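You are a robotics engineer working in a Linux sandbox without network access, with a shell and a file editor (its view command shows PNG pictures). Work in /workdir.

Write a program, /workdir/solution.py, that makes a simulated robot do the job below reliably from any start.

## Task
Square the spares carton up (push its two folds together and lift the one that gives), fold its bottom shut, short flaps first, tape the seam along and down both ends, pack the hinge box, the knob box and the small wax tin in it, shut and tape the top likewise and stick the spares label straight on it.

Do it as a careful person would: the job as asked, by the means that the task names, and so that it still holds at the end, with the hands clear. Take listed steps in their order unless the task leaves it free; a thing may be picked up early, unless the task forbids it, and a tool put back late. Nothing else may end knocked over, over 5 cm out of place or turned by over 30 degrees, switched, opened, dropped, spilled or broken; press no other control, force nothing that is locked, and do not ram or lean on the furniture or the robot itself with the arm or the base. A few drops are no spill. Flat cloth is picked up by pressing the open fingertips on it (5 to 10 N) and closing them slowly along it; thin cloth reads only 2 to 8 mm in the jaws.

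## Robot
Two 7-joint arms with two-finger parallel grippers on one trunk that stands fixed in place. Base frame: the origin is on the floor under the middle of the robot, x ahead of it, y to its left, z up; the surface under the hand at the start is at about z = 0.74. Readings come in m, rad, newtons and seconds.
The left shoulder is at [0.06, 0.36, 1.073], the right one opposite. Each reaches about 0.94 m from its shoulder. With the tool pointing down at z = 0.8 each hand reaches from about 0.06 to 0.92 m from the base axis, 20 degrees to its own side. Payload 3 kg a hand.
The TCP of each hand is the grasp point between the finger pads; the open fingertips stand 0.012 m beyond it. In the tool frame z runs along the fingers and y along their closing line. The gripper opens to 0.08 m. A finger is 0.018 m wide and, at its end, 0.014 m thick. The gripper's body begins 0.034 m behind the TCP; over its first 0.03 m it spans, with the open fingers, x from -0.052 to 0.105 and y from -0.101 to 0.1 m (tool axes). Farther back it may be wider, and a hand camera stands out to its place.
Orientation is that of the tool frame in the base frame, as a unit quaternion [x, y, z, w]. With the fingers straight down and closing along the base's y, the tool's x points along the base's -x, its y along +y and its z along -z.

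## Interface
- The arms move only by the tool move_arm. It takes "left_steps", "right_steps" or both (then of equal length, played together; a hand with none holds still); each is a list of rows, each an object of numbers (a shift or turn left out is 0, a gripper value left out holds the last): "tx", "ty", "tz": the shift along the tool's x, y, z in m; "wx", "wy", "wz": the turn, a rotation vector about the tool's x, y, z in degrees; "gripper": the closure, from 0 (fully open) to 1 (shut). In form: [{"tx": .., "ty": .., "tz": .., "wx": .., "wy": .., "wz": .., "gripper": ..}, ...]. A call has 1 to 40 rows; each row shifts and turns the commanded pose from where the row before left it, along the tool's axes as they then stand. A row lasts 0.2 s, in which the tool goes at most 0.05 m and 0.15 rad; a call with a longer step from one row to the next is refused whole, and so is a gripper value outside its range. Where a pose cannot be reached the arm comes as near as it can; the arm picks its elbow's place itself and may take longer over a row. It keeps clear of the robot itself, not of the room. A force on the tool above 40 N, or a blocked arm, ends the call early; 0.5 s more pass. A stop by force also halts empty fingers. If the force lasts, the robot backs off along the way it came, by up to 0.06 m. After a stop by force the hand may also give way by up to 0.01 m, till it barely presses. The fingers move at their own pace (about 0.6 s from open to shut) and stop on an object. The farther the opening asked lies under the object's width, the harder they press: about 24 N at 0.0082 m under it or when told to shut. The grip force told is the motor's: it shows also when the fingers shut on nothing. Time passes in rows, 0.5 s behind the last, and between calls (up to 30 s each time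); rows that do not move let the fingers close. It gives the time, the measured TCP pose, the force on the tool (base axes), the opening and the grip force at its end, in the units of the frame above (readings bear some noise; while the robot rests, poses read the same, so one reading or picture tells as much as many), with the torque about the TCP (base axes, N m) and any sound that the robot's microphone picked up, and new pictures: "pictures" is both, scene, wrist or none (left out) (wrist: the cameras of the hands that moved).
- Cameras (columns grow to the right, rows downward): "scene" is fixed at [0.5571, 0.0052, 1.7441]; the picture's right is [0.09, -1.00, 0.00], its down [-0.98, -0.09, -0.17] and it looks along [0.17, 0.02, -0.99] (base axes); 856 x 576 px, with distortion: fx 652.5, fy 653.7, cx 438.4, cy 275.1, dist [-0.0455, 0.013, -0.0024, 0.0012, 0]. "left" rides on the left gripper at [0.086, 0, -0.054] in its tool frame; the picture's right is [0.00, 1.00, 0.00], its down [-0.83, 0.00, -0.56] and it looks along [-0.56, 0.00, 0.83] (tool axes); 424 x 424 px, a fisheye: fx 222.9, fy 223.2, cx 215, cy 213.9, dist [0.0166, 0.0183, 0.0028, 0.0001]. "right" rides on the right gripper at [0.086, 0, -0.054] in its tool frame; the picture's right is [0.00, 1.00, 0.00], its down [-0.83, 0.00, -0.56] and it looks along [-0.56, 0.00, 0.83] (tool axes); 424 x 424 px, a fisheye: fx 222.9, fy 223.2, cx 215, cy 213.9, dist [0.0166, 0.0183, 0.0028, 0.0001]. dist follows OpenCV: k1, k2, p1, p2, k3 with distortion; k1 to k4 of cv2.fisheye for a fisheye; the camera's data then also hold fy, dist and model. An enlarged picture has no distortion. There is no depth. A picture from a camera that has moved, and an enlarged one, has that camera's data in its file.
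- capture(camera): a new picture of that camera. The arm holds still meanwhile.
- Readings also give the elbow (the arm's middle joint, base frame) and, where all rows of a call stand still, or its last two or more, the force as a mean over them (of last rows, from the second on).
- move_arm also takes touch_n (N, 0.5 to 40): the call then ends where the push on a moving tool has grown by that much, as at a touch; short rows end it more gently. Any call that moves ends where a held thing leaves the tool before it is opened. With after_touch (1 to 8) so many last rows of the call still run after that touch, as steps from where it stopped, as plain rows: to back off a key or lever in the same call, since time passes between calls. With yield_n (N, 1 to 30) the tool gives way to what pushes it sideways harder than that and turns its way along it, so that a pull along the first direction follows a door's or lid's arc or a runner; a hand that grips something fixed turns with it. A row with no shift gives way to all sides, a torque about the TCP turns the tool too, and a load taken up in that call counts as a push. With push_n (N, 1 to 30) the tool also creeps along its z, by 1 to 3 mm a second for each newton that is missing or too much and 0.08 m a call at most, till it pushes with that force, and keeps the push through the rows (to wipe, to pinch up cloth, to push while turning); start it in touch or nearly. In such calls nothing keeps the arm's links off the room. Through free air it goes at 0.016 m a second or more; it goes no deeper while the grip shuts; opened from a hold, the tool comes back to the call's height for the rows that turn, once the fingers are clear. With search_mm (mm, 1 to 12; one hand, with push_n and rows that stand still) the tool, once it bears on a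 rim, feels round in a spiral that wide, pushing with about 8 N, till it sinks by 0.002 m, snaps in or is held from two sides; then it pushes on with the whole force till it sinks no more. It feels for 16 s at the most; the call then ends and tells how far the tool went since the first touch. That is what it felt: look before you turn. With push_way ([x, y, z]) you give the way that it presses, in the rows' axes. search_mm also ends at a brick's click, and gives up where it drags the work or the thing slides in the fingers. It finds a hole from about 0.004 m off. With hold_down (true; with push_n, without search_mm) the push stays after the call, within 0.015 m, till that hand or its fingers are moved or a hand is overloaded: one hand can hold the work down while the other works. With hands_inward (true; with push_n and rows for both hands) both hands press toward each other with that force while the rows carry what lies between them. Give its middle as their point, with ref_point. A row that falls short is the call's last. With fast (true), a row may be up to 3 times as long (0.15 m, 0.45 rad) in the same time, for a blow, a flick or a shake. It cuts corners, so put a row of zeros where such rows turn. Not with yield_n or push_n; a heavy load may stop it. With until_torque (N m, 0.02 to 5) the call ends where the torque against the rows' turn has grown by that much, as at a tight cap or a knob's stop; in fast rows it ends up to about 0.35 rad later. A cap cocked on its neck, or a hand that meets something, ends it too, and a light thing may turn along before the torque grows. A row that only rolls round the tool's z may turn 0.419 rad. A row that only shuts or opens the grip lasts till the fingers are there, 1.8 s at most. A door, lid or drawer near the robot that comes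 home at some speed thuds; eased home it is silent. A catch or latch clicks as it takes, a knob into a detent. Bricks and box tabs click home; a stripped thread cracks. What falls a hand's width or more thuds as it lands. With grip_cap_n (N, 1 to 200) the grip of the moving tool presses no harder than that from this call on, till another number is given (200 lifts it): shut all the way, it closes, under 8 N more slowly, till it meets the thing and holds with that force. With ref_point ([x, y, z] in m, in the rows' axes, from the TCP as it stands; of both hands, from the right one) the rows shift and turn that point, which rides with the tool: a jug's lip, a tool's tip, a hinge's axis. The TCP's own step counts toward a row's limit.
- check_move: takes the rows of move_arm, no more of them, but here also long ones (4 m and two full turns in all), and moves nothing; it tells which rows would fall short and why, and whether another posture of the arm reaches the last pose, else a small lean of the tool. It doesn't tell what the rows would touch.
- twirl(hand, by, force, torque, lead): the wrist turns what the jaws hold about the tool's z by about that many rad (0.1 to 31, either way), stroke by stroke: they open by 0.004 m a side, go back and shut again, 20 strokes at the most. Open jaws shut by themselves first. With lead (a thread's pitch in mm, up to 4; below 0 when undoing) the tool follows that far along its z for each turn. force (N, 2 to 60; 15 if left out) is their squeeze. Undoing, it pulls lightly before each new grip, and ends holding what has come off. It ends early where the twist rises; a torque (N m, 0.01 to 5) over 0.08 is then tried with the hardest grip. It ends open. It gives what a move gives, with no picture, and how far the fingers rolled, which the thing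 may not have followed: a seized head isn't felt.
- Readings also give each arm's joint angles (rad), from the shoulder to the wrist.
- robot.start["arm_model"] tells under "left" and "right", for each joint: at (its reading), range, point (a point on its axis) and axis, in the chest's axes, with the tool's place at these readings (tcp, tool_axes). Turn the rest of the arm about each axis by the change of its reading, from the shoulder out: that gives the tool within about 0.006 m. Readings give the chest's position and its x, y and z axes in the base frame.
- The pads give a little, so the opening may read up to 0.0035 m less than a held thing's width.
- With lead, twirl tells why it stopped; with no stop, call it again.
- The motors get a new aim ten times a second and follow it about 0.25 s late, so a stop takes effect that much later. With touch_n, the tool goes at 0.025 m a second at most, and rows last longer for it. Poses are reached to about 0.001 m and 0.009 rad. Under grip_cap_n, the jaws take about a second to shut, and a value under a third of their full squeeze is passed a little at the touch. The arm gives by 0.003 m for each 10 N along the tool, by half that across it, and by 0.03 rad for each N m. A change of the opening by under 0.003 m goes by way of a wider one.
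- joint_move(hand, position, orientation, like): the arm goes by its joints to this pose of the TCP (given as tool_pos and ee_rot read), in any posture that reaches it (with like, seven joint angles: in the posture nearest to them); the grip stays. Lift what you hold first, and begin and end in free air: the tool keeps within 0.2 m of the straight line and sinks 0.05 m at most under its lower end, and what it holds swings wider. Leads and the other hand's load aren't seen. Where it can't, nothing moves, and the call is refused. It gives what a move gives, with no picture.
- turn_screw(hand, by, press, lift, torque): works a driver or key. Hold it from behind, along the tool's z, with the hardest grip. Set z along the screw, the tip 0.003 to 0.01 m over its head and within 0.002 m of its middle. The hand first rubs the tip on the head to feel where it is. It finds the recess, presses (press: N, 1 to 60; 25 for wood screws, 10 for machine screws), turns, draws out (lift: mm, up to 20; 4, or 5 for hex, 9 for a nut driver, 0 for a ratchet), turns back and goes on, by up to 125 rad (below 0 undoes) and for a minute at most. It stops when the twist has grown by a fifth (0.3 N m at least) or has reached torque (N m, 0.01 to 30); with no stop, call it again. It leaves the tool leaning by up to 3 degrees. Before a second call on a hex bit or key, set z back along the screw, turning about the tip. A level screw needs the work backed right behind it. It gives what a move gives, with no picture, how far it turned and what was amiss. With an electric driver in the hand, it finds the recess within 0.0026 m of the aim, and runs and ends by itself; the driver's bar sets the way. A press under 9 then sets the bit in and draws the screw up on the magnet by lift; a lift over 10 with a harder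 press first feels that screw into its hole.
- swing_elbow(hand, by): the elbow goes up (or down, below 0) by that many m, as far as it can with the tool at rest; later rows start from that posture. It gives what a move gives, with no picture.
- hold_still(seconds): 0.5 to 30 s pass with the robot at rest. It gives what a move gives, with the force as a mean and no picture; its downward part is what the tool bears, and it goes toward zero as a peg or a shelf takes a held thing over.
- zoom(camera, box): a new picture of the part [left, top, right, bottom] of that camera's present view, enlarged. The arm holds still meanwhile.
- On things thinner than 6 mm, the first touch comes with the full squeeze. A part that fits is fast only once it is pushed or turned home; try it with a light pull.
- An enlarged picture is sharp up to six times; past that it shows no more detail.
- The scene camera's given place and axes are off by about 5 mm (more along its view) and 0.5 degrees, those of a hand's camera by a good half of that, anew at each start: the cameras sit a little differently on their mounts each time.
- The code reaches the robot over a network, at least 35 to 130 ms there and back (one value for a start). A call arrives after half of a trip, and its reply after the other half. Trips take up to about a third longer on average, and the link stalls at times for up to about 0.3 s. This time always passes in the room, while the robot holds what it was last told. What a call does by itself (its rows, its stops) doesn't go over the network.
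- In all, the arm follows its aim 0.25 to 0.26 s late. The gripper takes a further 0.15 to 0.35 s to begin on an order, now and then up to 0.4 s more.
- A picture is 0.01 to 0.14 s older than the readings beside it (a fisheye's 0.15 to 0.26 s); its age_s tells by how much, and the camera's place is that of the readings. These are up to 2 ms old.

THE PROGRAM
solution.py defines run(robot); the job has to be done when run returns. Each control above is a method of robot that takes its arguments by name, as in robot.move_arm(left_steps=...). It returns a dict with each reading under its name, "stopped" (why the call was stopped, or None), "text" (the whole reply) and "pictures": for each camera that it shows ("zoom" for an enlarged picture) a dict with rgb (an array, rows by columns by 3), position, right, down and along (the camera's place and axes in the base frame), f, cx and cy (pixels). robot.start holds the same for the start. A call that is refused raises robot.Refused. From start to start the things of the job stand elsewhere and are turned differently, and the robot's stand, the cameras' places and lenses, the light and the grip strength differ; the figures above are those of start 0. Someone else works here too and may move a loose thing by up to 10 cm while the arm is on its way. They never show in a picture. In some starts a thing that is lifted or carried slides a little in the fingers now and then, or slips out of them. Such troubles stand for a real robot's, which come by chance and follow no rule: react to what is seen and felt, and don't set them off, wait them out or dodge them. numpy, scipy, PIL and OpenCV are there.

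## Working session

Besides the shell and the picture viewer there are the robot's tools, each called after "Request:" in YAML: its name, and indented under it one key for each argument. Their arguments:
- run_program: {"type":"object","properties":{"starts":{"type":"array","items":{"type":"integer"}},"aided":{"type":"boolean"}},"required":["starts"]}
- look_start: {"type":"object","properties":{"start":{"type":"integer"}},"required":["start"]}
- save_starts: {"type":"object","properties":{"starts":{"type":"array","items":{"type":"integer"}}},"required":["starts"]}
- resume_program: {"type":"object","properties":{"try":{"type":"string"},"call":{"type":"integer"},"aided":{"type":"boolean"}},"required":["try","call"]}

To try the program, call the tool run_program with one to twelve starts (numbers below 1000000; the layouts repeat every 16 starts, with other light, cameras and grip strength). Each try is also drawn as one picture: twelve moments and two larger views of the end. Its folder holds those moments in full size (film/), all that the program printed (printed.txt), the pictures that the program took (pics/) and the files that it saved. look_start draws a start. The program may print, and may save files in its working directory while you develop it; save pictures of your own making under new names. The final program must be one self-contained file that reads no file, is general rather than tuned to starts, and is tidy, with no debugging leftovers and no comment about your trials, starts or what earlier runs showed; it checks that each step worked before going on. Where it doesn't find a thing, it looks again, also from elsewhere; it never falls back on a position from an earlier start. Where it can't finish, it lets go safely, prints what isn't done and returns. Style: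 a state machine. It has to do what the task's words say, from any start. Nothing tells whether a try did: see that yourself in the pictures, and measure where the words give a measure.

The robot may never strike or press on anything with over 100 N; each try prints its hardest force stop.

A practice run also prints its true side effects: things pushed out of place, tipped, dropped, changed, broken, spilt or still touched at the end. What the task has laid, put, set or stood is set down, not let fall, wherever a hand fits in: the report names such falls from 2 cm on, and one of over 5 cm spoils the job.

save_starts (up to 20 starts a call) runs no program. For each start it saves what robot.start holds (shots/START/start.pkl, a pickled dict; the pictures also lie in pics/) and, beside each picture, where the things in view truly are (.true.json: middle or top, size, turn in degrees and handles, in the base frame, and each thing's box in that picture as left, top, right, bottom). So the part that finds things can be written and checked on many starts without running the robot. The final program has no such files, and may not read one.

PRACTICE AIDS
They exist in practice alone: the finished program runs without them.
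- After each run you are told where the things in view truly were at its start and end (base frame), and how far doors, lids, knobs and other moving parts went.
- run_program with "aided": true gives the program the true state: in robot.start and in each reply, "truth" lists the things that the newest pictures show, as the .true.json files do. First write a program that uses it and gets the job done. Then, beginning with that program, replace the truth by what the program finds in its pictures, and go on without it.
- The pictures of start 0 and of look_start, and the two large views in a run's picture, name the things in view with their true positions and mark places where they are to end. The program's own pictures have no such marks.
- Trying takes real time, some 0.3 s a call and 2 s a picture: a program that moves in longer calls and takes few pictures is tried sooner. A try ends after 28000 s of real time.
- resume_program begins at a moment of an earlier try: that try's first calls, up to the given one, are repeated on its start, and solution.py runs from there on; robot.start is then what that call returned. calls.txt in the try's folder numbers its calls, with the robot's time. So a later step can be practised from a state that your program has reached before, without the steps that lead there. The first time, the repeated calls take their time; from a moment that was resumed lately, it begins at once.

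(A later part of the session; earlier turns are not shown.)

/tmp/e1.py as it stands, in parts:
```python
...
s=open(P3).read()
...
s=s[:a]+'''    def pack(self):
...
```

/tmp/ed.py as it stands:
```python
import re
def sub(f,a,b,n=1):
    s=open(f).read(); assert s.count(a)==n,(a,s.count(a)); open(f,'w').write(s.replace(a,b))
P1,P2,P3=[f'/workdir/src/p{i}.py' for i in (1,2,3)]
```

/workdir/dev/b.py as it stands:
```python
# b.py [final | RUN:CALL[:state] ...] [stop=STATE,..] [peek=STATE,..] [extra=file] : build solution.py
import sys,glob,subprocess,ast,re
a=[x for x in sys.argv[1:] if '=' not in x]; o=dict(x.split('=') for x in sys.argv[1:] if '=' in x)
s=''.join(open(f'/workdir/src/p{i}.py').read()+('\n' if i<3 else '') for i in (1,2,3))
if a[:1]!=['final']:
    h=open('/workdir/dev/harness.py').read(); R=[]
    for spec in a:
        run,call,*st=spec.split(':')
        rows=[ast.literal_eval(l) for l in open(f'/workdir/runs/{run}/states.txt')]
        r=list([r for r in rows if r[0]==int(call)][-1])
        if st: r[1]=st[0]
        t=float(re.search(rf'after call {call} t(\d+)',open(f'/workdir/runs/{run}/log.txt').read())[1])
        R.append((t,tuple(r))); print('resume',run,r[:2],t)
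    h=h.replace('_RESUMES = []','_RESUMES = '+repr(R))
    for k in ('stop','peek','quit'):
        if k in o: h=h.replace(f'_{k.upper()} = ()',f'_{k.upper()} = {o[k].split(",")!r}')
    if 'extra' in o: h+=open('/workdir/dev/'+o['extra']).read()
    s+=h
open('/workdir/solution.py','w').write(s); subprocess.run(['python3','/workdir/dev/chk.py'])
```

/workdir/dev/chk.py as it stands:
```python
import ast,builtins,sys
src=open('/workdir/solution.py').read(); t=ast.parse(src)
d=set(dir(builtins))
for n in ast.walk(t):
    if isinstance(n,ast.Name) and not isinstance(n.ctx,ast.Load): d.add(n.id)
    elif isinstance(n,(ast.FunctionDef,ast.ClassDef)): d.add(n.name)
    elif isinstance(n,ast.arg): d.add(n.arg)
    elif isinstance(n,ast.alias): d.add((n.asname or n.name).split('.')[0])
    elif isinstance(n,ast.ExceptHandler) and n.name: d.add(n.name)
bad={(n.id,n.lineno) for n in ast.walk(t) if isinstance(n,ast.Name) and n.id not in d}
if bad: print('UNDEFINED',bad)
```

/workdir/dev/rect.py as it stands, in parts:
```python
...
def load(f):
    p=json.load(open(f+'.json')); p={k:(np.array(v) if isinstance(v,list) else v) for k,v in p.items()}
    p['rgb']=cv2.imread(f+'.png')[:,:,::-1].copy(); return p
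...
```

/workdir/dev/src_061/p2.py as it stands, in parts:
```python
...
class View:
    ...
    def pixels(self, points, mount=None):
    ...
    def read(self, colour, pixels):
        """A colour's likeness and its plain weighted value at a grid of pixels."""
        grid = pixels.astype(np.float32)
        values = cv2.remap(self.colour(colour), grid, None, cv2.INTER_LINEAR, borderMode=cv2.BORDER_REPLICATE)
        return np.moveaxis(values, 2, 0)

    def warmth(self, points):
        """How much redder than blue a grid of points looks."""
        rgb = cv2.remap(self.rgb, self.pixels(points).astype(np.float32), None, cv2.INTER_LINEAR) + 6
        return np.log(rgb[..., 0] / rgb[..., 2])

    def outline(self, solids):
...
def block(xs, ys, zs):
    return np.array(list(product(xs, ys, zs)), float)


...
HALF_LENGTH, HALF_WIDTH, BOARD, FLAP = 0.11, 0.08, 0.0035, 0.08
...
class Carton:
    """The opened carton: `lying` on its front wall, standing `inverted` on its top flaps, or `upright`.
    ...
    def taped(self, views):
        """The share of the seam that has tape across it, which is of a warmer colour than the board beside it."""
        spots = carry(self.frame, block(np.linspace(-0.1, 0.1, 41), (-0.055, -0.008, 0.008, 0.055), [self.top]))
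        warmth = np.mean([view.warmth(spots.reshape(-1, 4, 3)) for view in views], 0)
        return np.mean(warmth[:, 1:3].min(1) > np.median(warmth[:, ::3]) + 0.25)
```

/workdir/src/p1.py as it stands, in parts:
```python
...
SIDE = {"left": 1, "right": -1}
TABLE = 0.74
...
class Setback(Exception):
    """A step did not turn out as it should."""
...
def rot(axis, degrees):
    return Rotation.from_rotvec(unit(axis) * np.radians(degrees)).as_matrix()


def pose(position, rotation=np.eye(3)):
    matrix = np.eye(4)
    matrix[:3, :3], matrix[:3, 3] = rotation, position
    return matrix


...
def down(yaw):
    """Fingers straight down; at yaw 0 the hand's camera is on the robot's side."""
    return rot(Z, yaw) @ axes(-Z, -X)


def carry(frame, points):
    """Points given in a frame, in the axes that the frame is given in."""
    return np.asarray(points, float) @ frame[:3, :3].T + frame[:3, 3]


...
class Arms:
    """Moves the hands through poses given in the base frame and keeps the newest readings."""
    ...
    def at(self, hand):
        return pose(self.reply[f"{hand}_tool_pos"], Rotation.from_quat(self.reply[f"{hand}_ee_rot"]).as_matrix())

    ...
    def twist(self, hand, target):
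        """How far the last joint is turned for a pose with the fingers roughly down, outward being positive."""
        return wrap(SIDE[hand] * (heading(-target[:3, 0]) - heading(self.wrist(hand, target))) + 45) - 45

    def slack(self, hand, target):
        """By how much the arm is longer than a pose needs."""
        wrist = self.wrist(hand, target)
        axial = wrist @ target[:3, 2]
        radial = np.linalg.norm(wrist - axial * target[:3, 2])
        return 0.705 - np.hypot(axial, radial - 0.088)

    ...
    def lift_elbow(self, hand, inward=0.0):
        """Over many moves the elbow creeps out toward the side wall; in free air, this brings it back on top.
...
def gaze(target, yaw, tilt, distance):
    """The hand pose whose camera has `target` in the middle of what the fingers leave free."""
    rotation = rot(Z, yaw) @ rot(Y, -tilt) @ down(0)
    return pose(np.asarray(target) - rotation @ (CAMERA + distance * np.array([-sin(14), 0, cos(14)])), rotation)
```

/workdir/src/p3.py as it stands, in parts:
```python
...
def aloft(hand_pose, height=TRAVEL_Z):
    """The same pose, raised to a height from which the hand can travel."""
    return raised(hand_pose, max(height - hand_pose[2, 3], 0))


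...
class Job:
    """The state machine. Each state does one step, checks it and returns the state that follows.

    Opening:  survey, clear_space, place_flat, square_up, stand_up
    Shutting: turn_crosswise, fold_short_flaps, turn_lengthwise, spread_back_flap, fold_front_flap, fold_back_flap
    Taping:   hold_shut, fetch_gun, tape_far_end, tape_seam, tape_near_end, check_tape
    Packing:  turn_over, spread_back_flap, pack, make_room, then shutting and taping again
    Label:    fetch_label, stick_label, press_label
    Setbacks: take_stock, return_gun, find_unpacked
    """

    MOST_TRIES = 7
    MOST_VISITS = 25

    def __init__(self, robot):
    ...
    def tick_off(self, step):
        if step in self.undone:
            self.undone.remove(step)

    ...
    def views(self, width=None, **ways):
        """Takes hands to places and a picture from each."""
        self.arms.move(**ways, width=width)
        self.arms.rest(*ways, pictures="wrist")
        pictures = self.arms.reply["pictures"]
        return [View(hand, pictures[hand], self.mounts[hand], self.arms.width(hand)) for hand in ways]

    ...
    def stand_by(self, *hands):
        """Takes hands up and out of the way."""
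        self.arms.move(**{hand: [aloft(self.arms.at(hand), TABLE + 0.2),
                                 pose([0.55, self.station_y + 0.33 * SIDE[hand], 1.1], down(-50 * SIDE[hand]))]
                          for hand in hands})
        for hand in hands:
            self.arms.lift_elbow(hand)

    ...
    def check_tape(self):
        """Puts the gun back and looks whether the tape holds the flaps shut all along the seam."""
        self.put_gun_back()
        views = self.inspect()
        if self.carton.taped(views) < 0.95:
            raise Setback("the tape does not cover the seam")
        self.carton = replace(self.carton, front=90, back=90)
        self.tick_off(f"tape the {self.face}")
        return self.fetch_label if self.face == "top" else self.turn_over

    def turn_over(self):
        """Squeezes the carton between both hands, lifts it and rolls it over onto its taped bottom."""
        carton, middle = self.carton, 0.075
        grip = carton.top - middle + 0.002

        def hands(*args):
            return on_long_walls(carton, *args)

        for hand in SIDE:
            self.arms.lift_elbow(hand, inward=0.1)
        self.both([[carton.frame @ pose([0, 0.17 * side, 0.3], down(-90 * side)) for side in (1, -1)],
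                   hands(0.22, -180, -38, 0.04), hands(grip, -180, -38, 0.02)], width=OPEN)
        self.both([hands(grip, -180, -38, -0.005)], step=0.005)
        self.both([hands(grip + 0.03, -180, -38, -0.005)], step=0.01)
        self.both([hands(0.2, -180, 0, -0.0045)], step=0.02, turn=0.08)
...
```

View /workdir/pics/m.png

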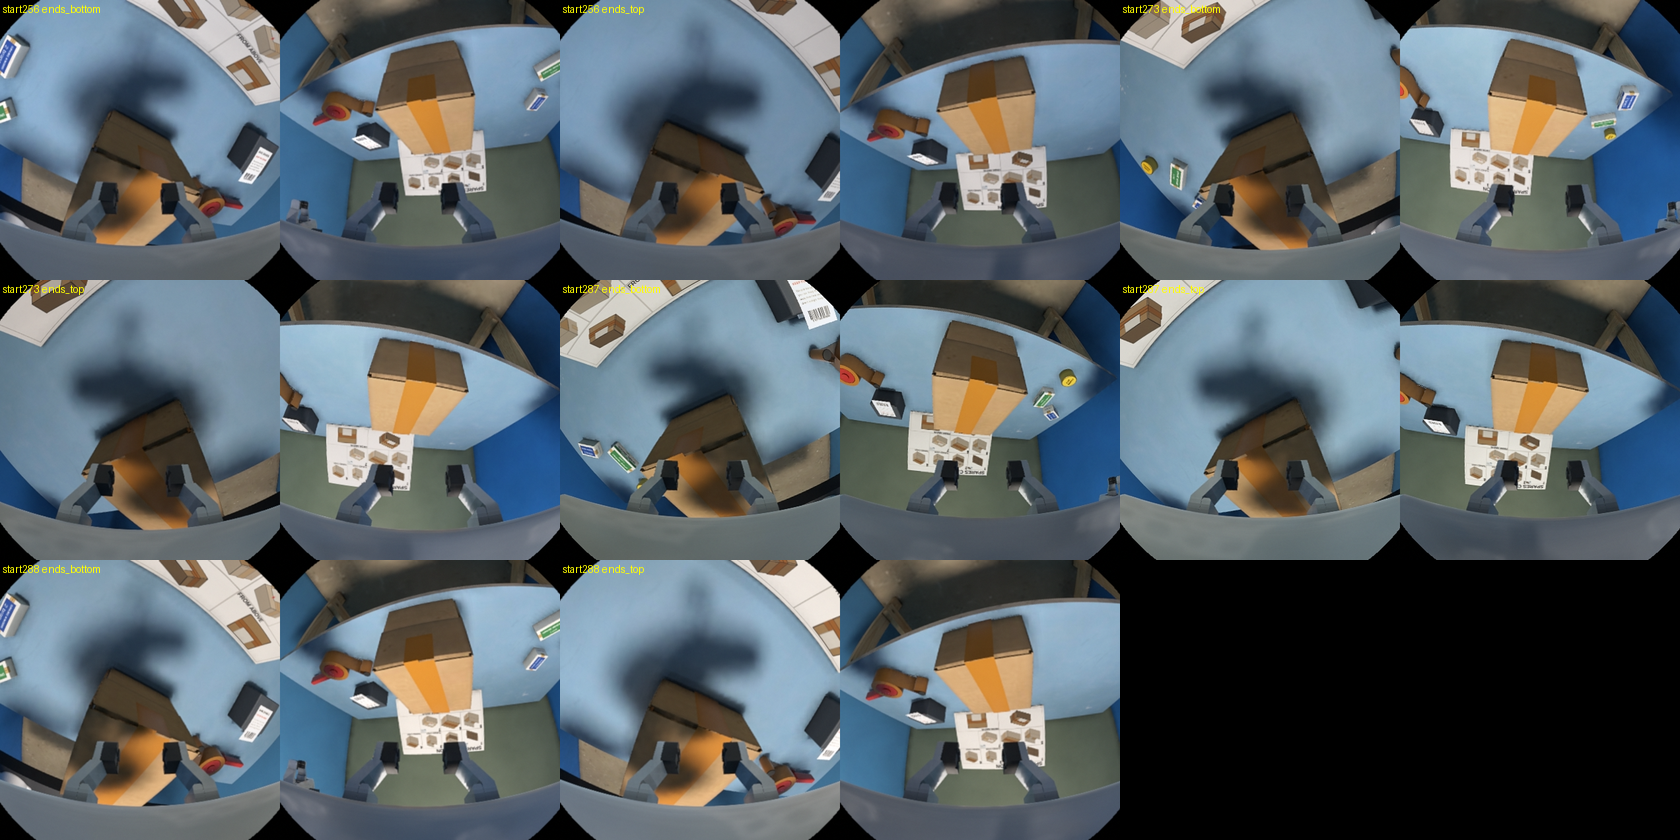

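```bash
cd /workdir && python3 - <<'E'
import cv2,glob,numpy as np
rows=[]
for f in sorted(glob.glob('runs/058*/ends_top.png')):
    im=cv2.imread(f); a=np.hstack([im[160:320,100:330],im[50:210,424+120:424+320]]).astype(np.float32); s=cv2.GaussianBlur(a,(0,0),1.5)+6
    g=lambda x,lo,hi:cv2.cvtColor(np.uint8(np.clip((x-lo)/(hi-lo),0,1)*255),cv2.COLOR_GRAY2BGR)
    rows.append(np.hstack([np.uint8(np.clip(a*1.8,0,255)),g(np.log(s[...,2]/s[...,0]),.2,1.4),g(np.log(s[...,2]/s[...,1]),0,.7)]))
cv2.imwrite('pics/m.png',np.vstack(rows[:7]))
E
sed -n 921,984p src/p3.py
```

```text
            arms.grip("left", OPEN)
            arms.grip("left", 0.05)
        self.leave_carton()

    def fetch_label(self):
        """Scoops up the end of the label that stands out of its feeder, pinches it and draws the label off."""
        def hand(place, x, height, width=0.05):
            return pinching(standing(*place[:2], place[2] + 90, TABLE + FEEDER_HEIGHT), x, height, 60, width)

        self.stand_by("left")
        place = self.close_in("right", LABEL, lambda place: backed(hand(place, -0.05, 0), 0.13), 0.05)
        self.arms.move(right=[hand(place, -0.075, height) for height in (0.03, -0.014)], step=0.012)
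        self.arms.move(right=[hand(place, -0.049, -0.014), hand(place, -0.039, 0.014)], step=0.006)
        for width in (0.036, 0.022, 0.008, 0):
            self.arms.move(right=hand(place, -0.039, 0.014, width), width=width)
        self.arms.move(right=hand(place, -0.06, 0.06, 0), step=0.012)
        if LABEL.fit(self.views(right=hand(place, -0.09, 0.16, 0)), place)[1] > 0.6:
            raise Setback("the label stayed in its feeder")
        del self.places[LABEL]
        return self.stick_label

    def stick_label(self):
        """Lays the label along the front flap; the left hand pins its far end while the right one peels off it."""
        carton, arms = self.carton, self.arms
        frame = carton.frame @ pose([-0.007, -HALF_WIDTH / 2, carton.top])
        finger = (OPEN + FINGER_THICKNESS) / 2
        pin = frame @ touching([0.046, 0.01, 0], rot(Y, 8) @ down(180), across=FINGER_HALF_WIDTH, along=finger)
        arms.move(right=pose(arms.at("right")[:3, 3], pinching(frame, 0, 0, 85)[:3, :3]))
        arms.lift_elbow("right")
        arms.move(right=[pinching(frame, -0.002, *spot) for spot in ((0.16, 80), (0.14, 45), (0.1, 45))], step=0.03)
        arms.move(right=[pinching(frame, x, height, 45) for x, height in (
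            (-0.002, 0.076), (-0.008, 0.07), (-0.022, 0.048), (-0.032, 0.02))], step=0.006)
        arms.move(left=[shifted(pin, [0.01, 0.2, 0.1]), shifted(pin, [0.015, 0.07, 0.03])], width=OPEN)
        arms.move(left=[shifted(pin, [0.005, 0, 0.02]), pin], step=0.01)
        arms.push("left", -Z, 10)
        for width in (0.012, 0.024):
            arms.move(right=pinching(frame, -0.032 - width / 4, 0.02, 45, width), width=width)
        arms.move(right=pinching(frame, -0.06, 0.016, 45, 0.024), step=0.004)
        arms.move(right=pinching(frame, -0.09, 0.016, 45, 0.024), step=0.006)
        clear = pinching(frame, -0.11, 0.05, 45, 0.024)
        arms.move(right=[clear, shifted(clear, [0, -0.16, 0.01])], step=0.015)
        return self.press_label

    def press_label(self):
        """Presses the label on from end to end and looks whether it sits straight."""
        carton, arms = self.carton, self.arms
        frame = carton.frame @ pose([0, -HALF_WIDTH / 2, carton.top])

        def dab(x, height):
            return frame @ touching([x, 0, height], down(180))

        self.stand_by("right")
        arms.move(left=[raised(arms.at("left"), 0.02), dab(0.048, 0.03)], step=0.02)
        arms.grip("left", 0.03)
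        for x in np.linspace(0.048, -0.048, 7):
            arms.move(left=[dab(x, 0.012), dab(x, -0.004)], step=0.006)
            arms.move(left=dab(x, 0.012), step=0.01)
        views = self.inspect()
        middle = carry(self.carton.frame, [0, -HALF_WIDTH / 2, self.carton.top])
        expected = [*middle[:2], self.carton.yaw - 90, middle[2] - FEEDER_HEIGHT]
        place, score = replace(LABEL, colour="white on card").fit(views, expected)
        if score < 0.55 or abs(wrap(place[2] - self.carton.yaw + 90)) > 8:
            raise Setback("the label is not seen to sit straight")
        self.tick_off("stick the label on")
```

View /workdir/pics/m.png

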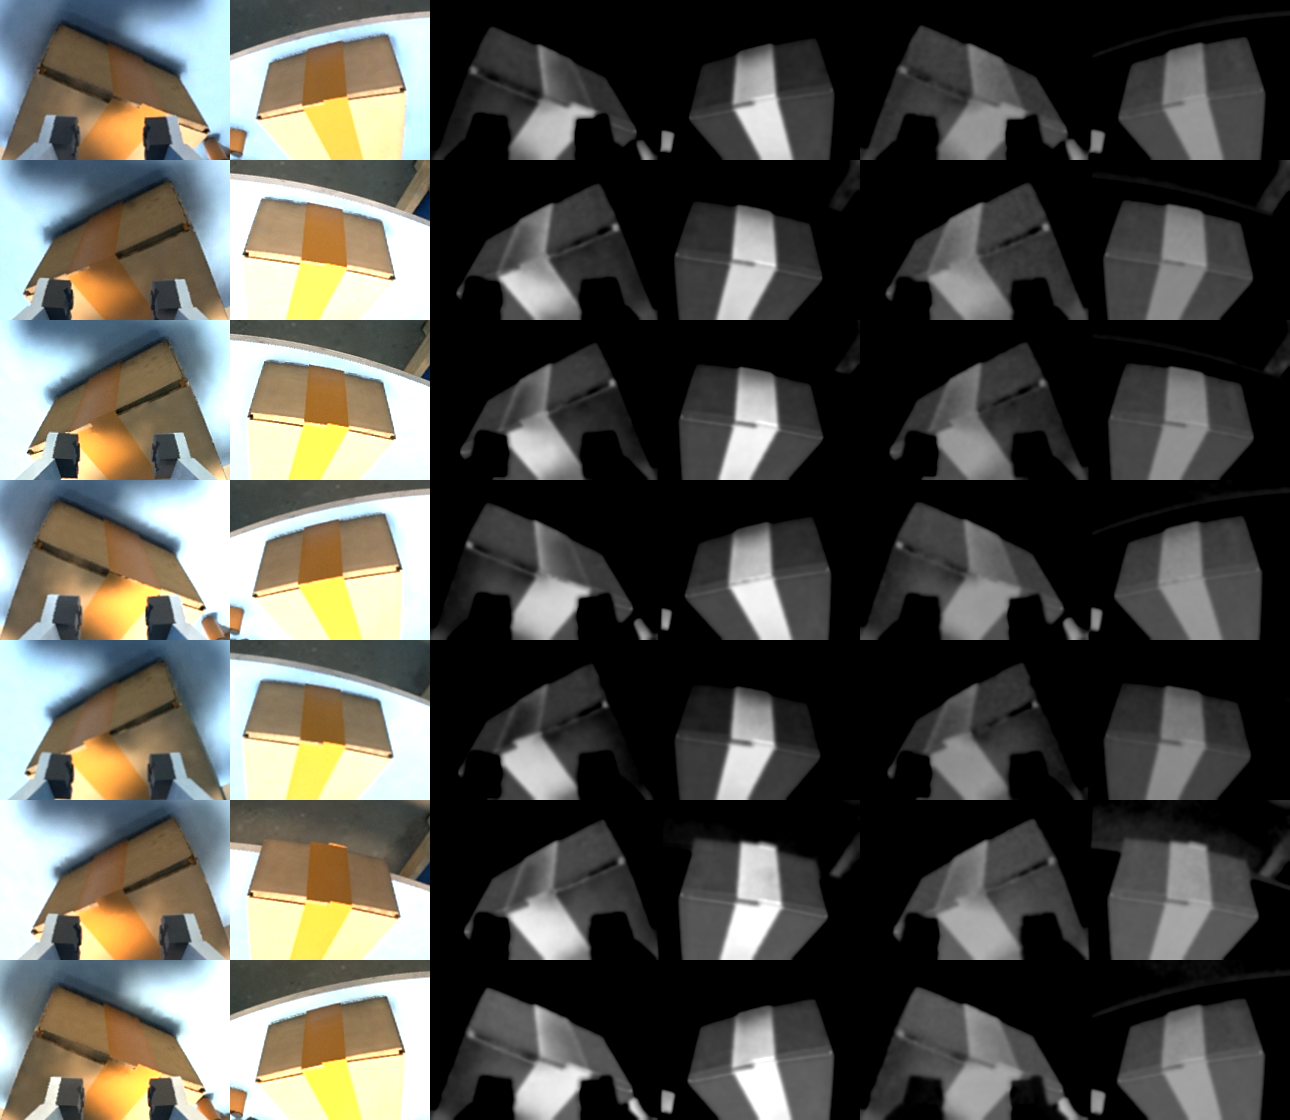

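```bash
cd /workdir && python3 - <<'E'
exec(open('/tmp/ed.py').read())
sub(P2,'''    def warmth(self, points):
        """How much redder than blue a grid of points looks."""
        rgb = cv2.remap(self.rgb, self.pixels(points).astype(np.float32), None, cv2.INTER_LINEAR) + 6
        return np.log(rgb[..., 0] / rgb[..., 2])
''','''    def redness(self, points, than):
        """How much more red than "green" or "blue" a grid of points looks."""
        rgb = cv2.remap(self.rgb, self.pixels(points).astype(np.float32), None, cv2.INTER_LINEAR) + 6
        return np.log(rgb[..., 0] / rgb[..., {"green": 1, "blue": 2}[than]])
''')
sub(P2,'''which is of a warmer colour than the board beside it."""''','''which is redder than the board beside it."""''')
sub(P2,'''        warmth = np.mean([view.warmth(spots.reshape(-1, 4, 3)) for view in views], 0)
        return np.mean(warmth[:, 1:3].min(1) > np.median(warmth[:, ::3]) + 0.25)
''','''        redness = np.mean([view.redness(spots.reshape(-1, 4, 3), than="blue") for view in views], 0)
        return np.mean(redness[:, 1:3].min(1) > np.median(redness[:, ::3]) + 0.25)

    def taped_down(self, view, end):
        """The same for the upper 4 cm of the wall at one end (-1 or 1), where the tape has a blue sheen."""
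        def redness(*strips):
            ys = np.concatenate([np.linspace(*strip, 12) for strip in strips])
            spots = block([end * (HALF_LENGTH + BOARD)], ys, self.top - np.linspace(0.012, 0.04, 8))
            spots = carry(self.frame, spots @ [X, self.across, Z])
            return view.redness(spots.reshape(len(ys), -1, 3), than="green").mean(0)

        return np.mean(redness((-0.016, 0.016)) > redness((-0.06, -0.036), (0.036, 0.06)) + 0.035)
''')
sub(P3,'''tape_near_end, check_tape
''','''tape_near_end, check_tape, check_ends
''')
sub(P3,'''        self.carton = replace(self.carton, front=90, back=90)
        self.tick_off(f"tape the {self.face}")
''','''        self.carton = replace(self.carton, front=90, back=90)
        return self.check_ends

    def check_ends(self):
        """Looks whether the tape reaches down both end walls."""
        carton, top = self.carton, TABLE + self.carton.top
        hand = "right" if carton.y < 0.01 else "left"
        side = SIDE[hand]
        spots = {1: pose([carton.x + 0.13, carton.y + 0.04 * side, top + 0.07], rot(Y, -10) @ down(-150 * side)),
                 -1: gaze([carton.x - HALF_LENGTH, carton.y, top - 0.03], -15 * side, 30, 0.25)}
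        self.stand_by(*SIDE)
        for end, spot in spots.items():
            way = [aloft(self.arms.at(hand), top + 0.14), aloft(spot, top + 0.14), spot]
            if carton.taped_down(self.views(**{hand: way})[0], end) < 0.7:
                raise Setback("the tape does not reach down both ends")
        self.stand_by(hand)
        self.tick_off(f"tape the {self.face}")
''')
E
cat > dev/x11.py <<'E'


_td = Carton.taped_down
def _taped_down(c, view, end):
    def redness(*strips):
        ys = np.concatenate([np.linspace(*strip, 12) for strip in strips])
        spots = carry(c.frame, block([end * (HALF_LENGTH + BOARD)], ys, c.top - np.arange(0.012, 0.07, 0.004)) @ [X, c.across, Z])
        return view.redness(spots.reshape(len(ys), -1, 3), than="green").mean(0)
    r = _td(c, view, end)
    print(f"    TAIL {c.posture[:3]} {end:2} {r:.2f}", *np.int32(100 * (redness((-0.016, 0.016)) - redness((-0.06, -0.036), (0.036, 0.06)))), file=_log)
    return r
Carton.taped_down = _taped_down
E
python3 dev/b.py extra=x11.py; grep -A12 "_check" runs/058_start256/log.txt | grep "_check" | cut -c1-150 | head -16; python3 - <<'E'
import pickle
exec(''.join(open(f'/workdir/src/p{i}.py').read() for i in (1,2,3)))
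class R: start=pickle.load(open('/workdir/shots/0/start.pkl','rb'))
a=Arms(R)
for x in (.64,.66,.68):
 for y in (-.06,0.009,.011,.12):
  o=[]
  for top in (TABLE+.105,TABLE+.184):
    h='right' if y<.01 else 'left'; s=SIDE[h]; p=pose([x+.13,y+.04*s,top+.07],rot(Y,-10)@down(-150*s))
    o+=[round(a.slack(h,p),3),round(a.slack(h,aloft(p,top+.14)),3)]
  print(x,y,o,round(a.twist(h,p)))
E
```

```text
  156 t371 put_gun_back:1340<check_tape:1410<_check:1748 R[0.415 0.042 1.171] f[ 1.1  0.5 -4.5] w22.8 [left_still pressing with: 17]
  157 t373 put_gun_back:1342<check_tape:1410<_check:1748 L[0.64  0.142 1.052] f[-0.4 -0.1  0.2] w31.8
  158 t379 put_gun_back:1344<check_tape:1410<_check:1748 R[ 0.6   -0.273  1.029] f[-0.8 -0.3 -3.9] w22.2
  167 t401 stand_by:1029<_check:1751<_maybe:1762 L[0.55  0.421 1.103] f[-0.5 -0.2 -0.2] w31.8 R[ 0.553 -0.239  1.1  ] f[ 0.2 -0.2 -0.4] w37.6
  168 t402 lift_elbow:243<stand_by:1033<_check:1751 JM [-0.1 -0.2  0.   2.2  0.1  1.1 -1. ] -> [-0.2 -0.2  0.1  2.2  0.   1.1 -1. ]
  169 t406 _check:1755<_maybe:1762<logged:1713 L[0.772 0.079 0.994] f[-0.3 -0.2  0.7] w31.8
  170 t407 rest:236<_check:1756<_maybe:1762 L[0.772 0.079 0.994] f[ 0.  -0.1 -0.9] w31.8
  171 t412 _check:1755<_maybe:1762<logged:1713 L[0.462 0.056 1.072] f[ 0.3  0.1 -0.3] w31.8
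  172 t413 rest:236<_check:1756<_maybe:1762 L[0.462 0.055 1.072] f[ 0.2 -0.7 -0.4] w31.8
  173 t416 stand_by:1029<_check:1758<_maybe:1762 L[0.55  0.424 1.098] f[-0.2  0.4 -0.3] w31.8
  327 t802 put_gun_back:1340<check_tape:1410<_check:1748 R[0.373 0.04  1.064] f[ 0.4  1.  -4. ] w22.7 HEARD snap [left_still pressing with: 17]
  328 t804 put_gun_back:1342<check_tape:1410<_check:1748 L[0.641 0.145 0.97 ] f[0.3 0.4 0.2] w31.3
  329 t810 put_gun_back:1344<check_tape:1410<_check:1748 R[ 0.6   -0.267  1.028] f[-1.  -0.1 -3.3] w21.8
  339 t836 stand_by:1029<_check:1751<_maybe:1762 L[0.551 0.424 1.098] f[-0.5 -0.7  0.1] w31.3 R[ 0.55  -0.238  1.101] f[ 0.9 -0.2  0.4] w37.9
  340 t840 _check:1755<_maybe:1762<logged:1713 L[0.769 0.082 0.912] f[ 0.  -0.4 -0.8] w31.3
  341 t841 rest:236<_check:1756<_maybe:1762 L[0.769 0.082 0.912] f[ 0.9 -0.3  0.8] w31.3
0.64 -0.06 [np.float64(0.069), np.float64(0.061), np.float64(0.06), np.float64(0.044)] -129
0.64 0.009 [np.float64(0.041), np.float64(0.034), np.float64(0.032), np.float64(0.017)] -124
0.64 0.011 [np.float64(0.05), np.float64(0.042), np.float64(0.041), np.float64(0.025)] -125
0.64 0.12 [np.float64(0.088), np.float64(0.08), np.float64(0.079), np.float64(0.062)] -133
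0.66 -0.06 [np.float64(0.05), np.float64(0.043), np.float64(0.041), np.float64(0.026)] -129
0.66 0.009 [np.float64(0.023), np.float64(0.016), np.float64(0.015), np.float64(-0.0)] -124
0.66 0.011 [np.float64(0.032), np.float64(0.024), np.float64(0.023), np.float64(0.008)] -126
0.66 0.12 [np.float64(0.069), np.float64(0.061), np.float64(0.06), np.float64(0.044)] -134
0.68 -0.06 [np.float64(0.031), np.float64(0.024), np.float64(0.023), np.float64(0.008)] -130
0.68 0.009 [np.float64(0.005), np.float64(-0.002), np.float64(-0.003), np.float64(-0.018)] -125
0.68 0.011 [np.float64(0.013), np.float64(0.006), np.float64(0.005), np.float64(-0.01)] -126
0.68 0.12 [np.float64(0.05), np.float64(0.042), np.float64(0.041), np.float64(0.025)] -134
```

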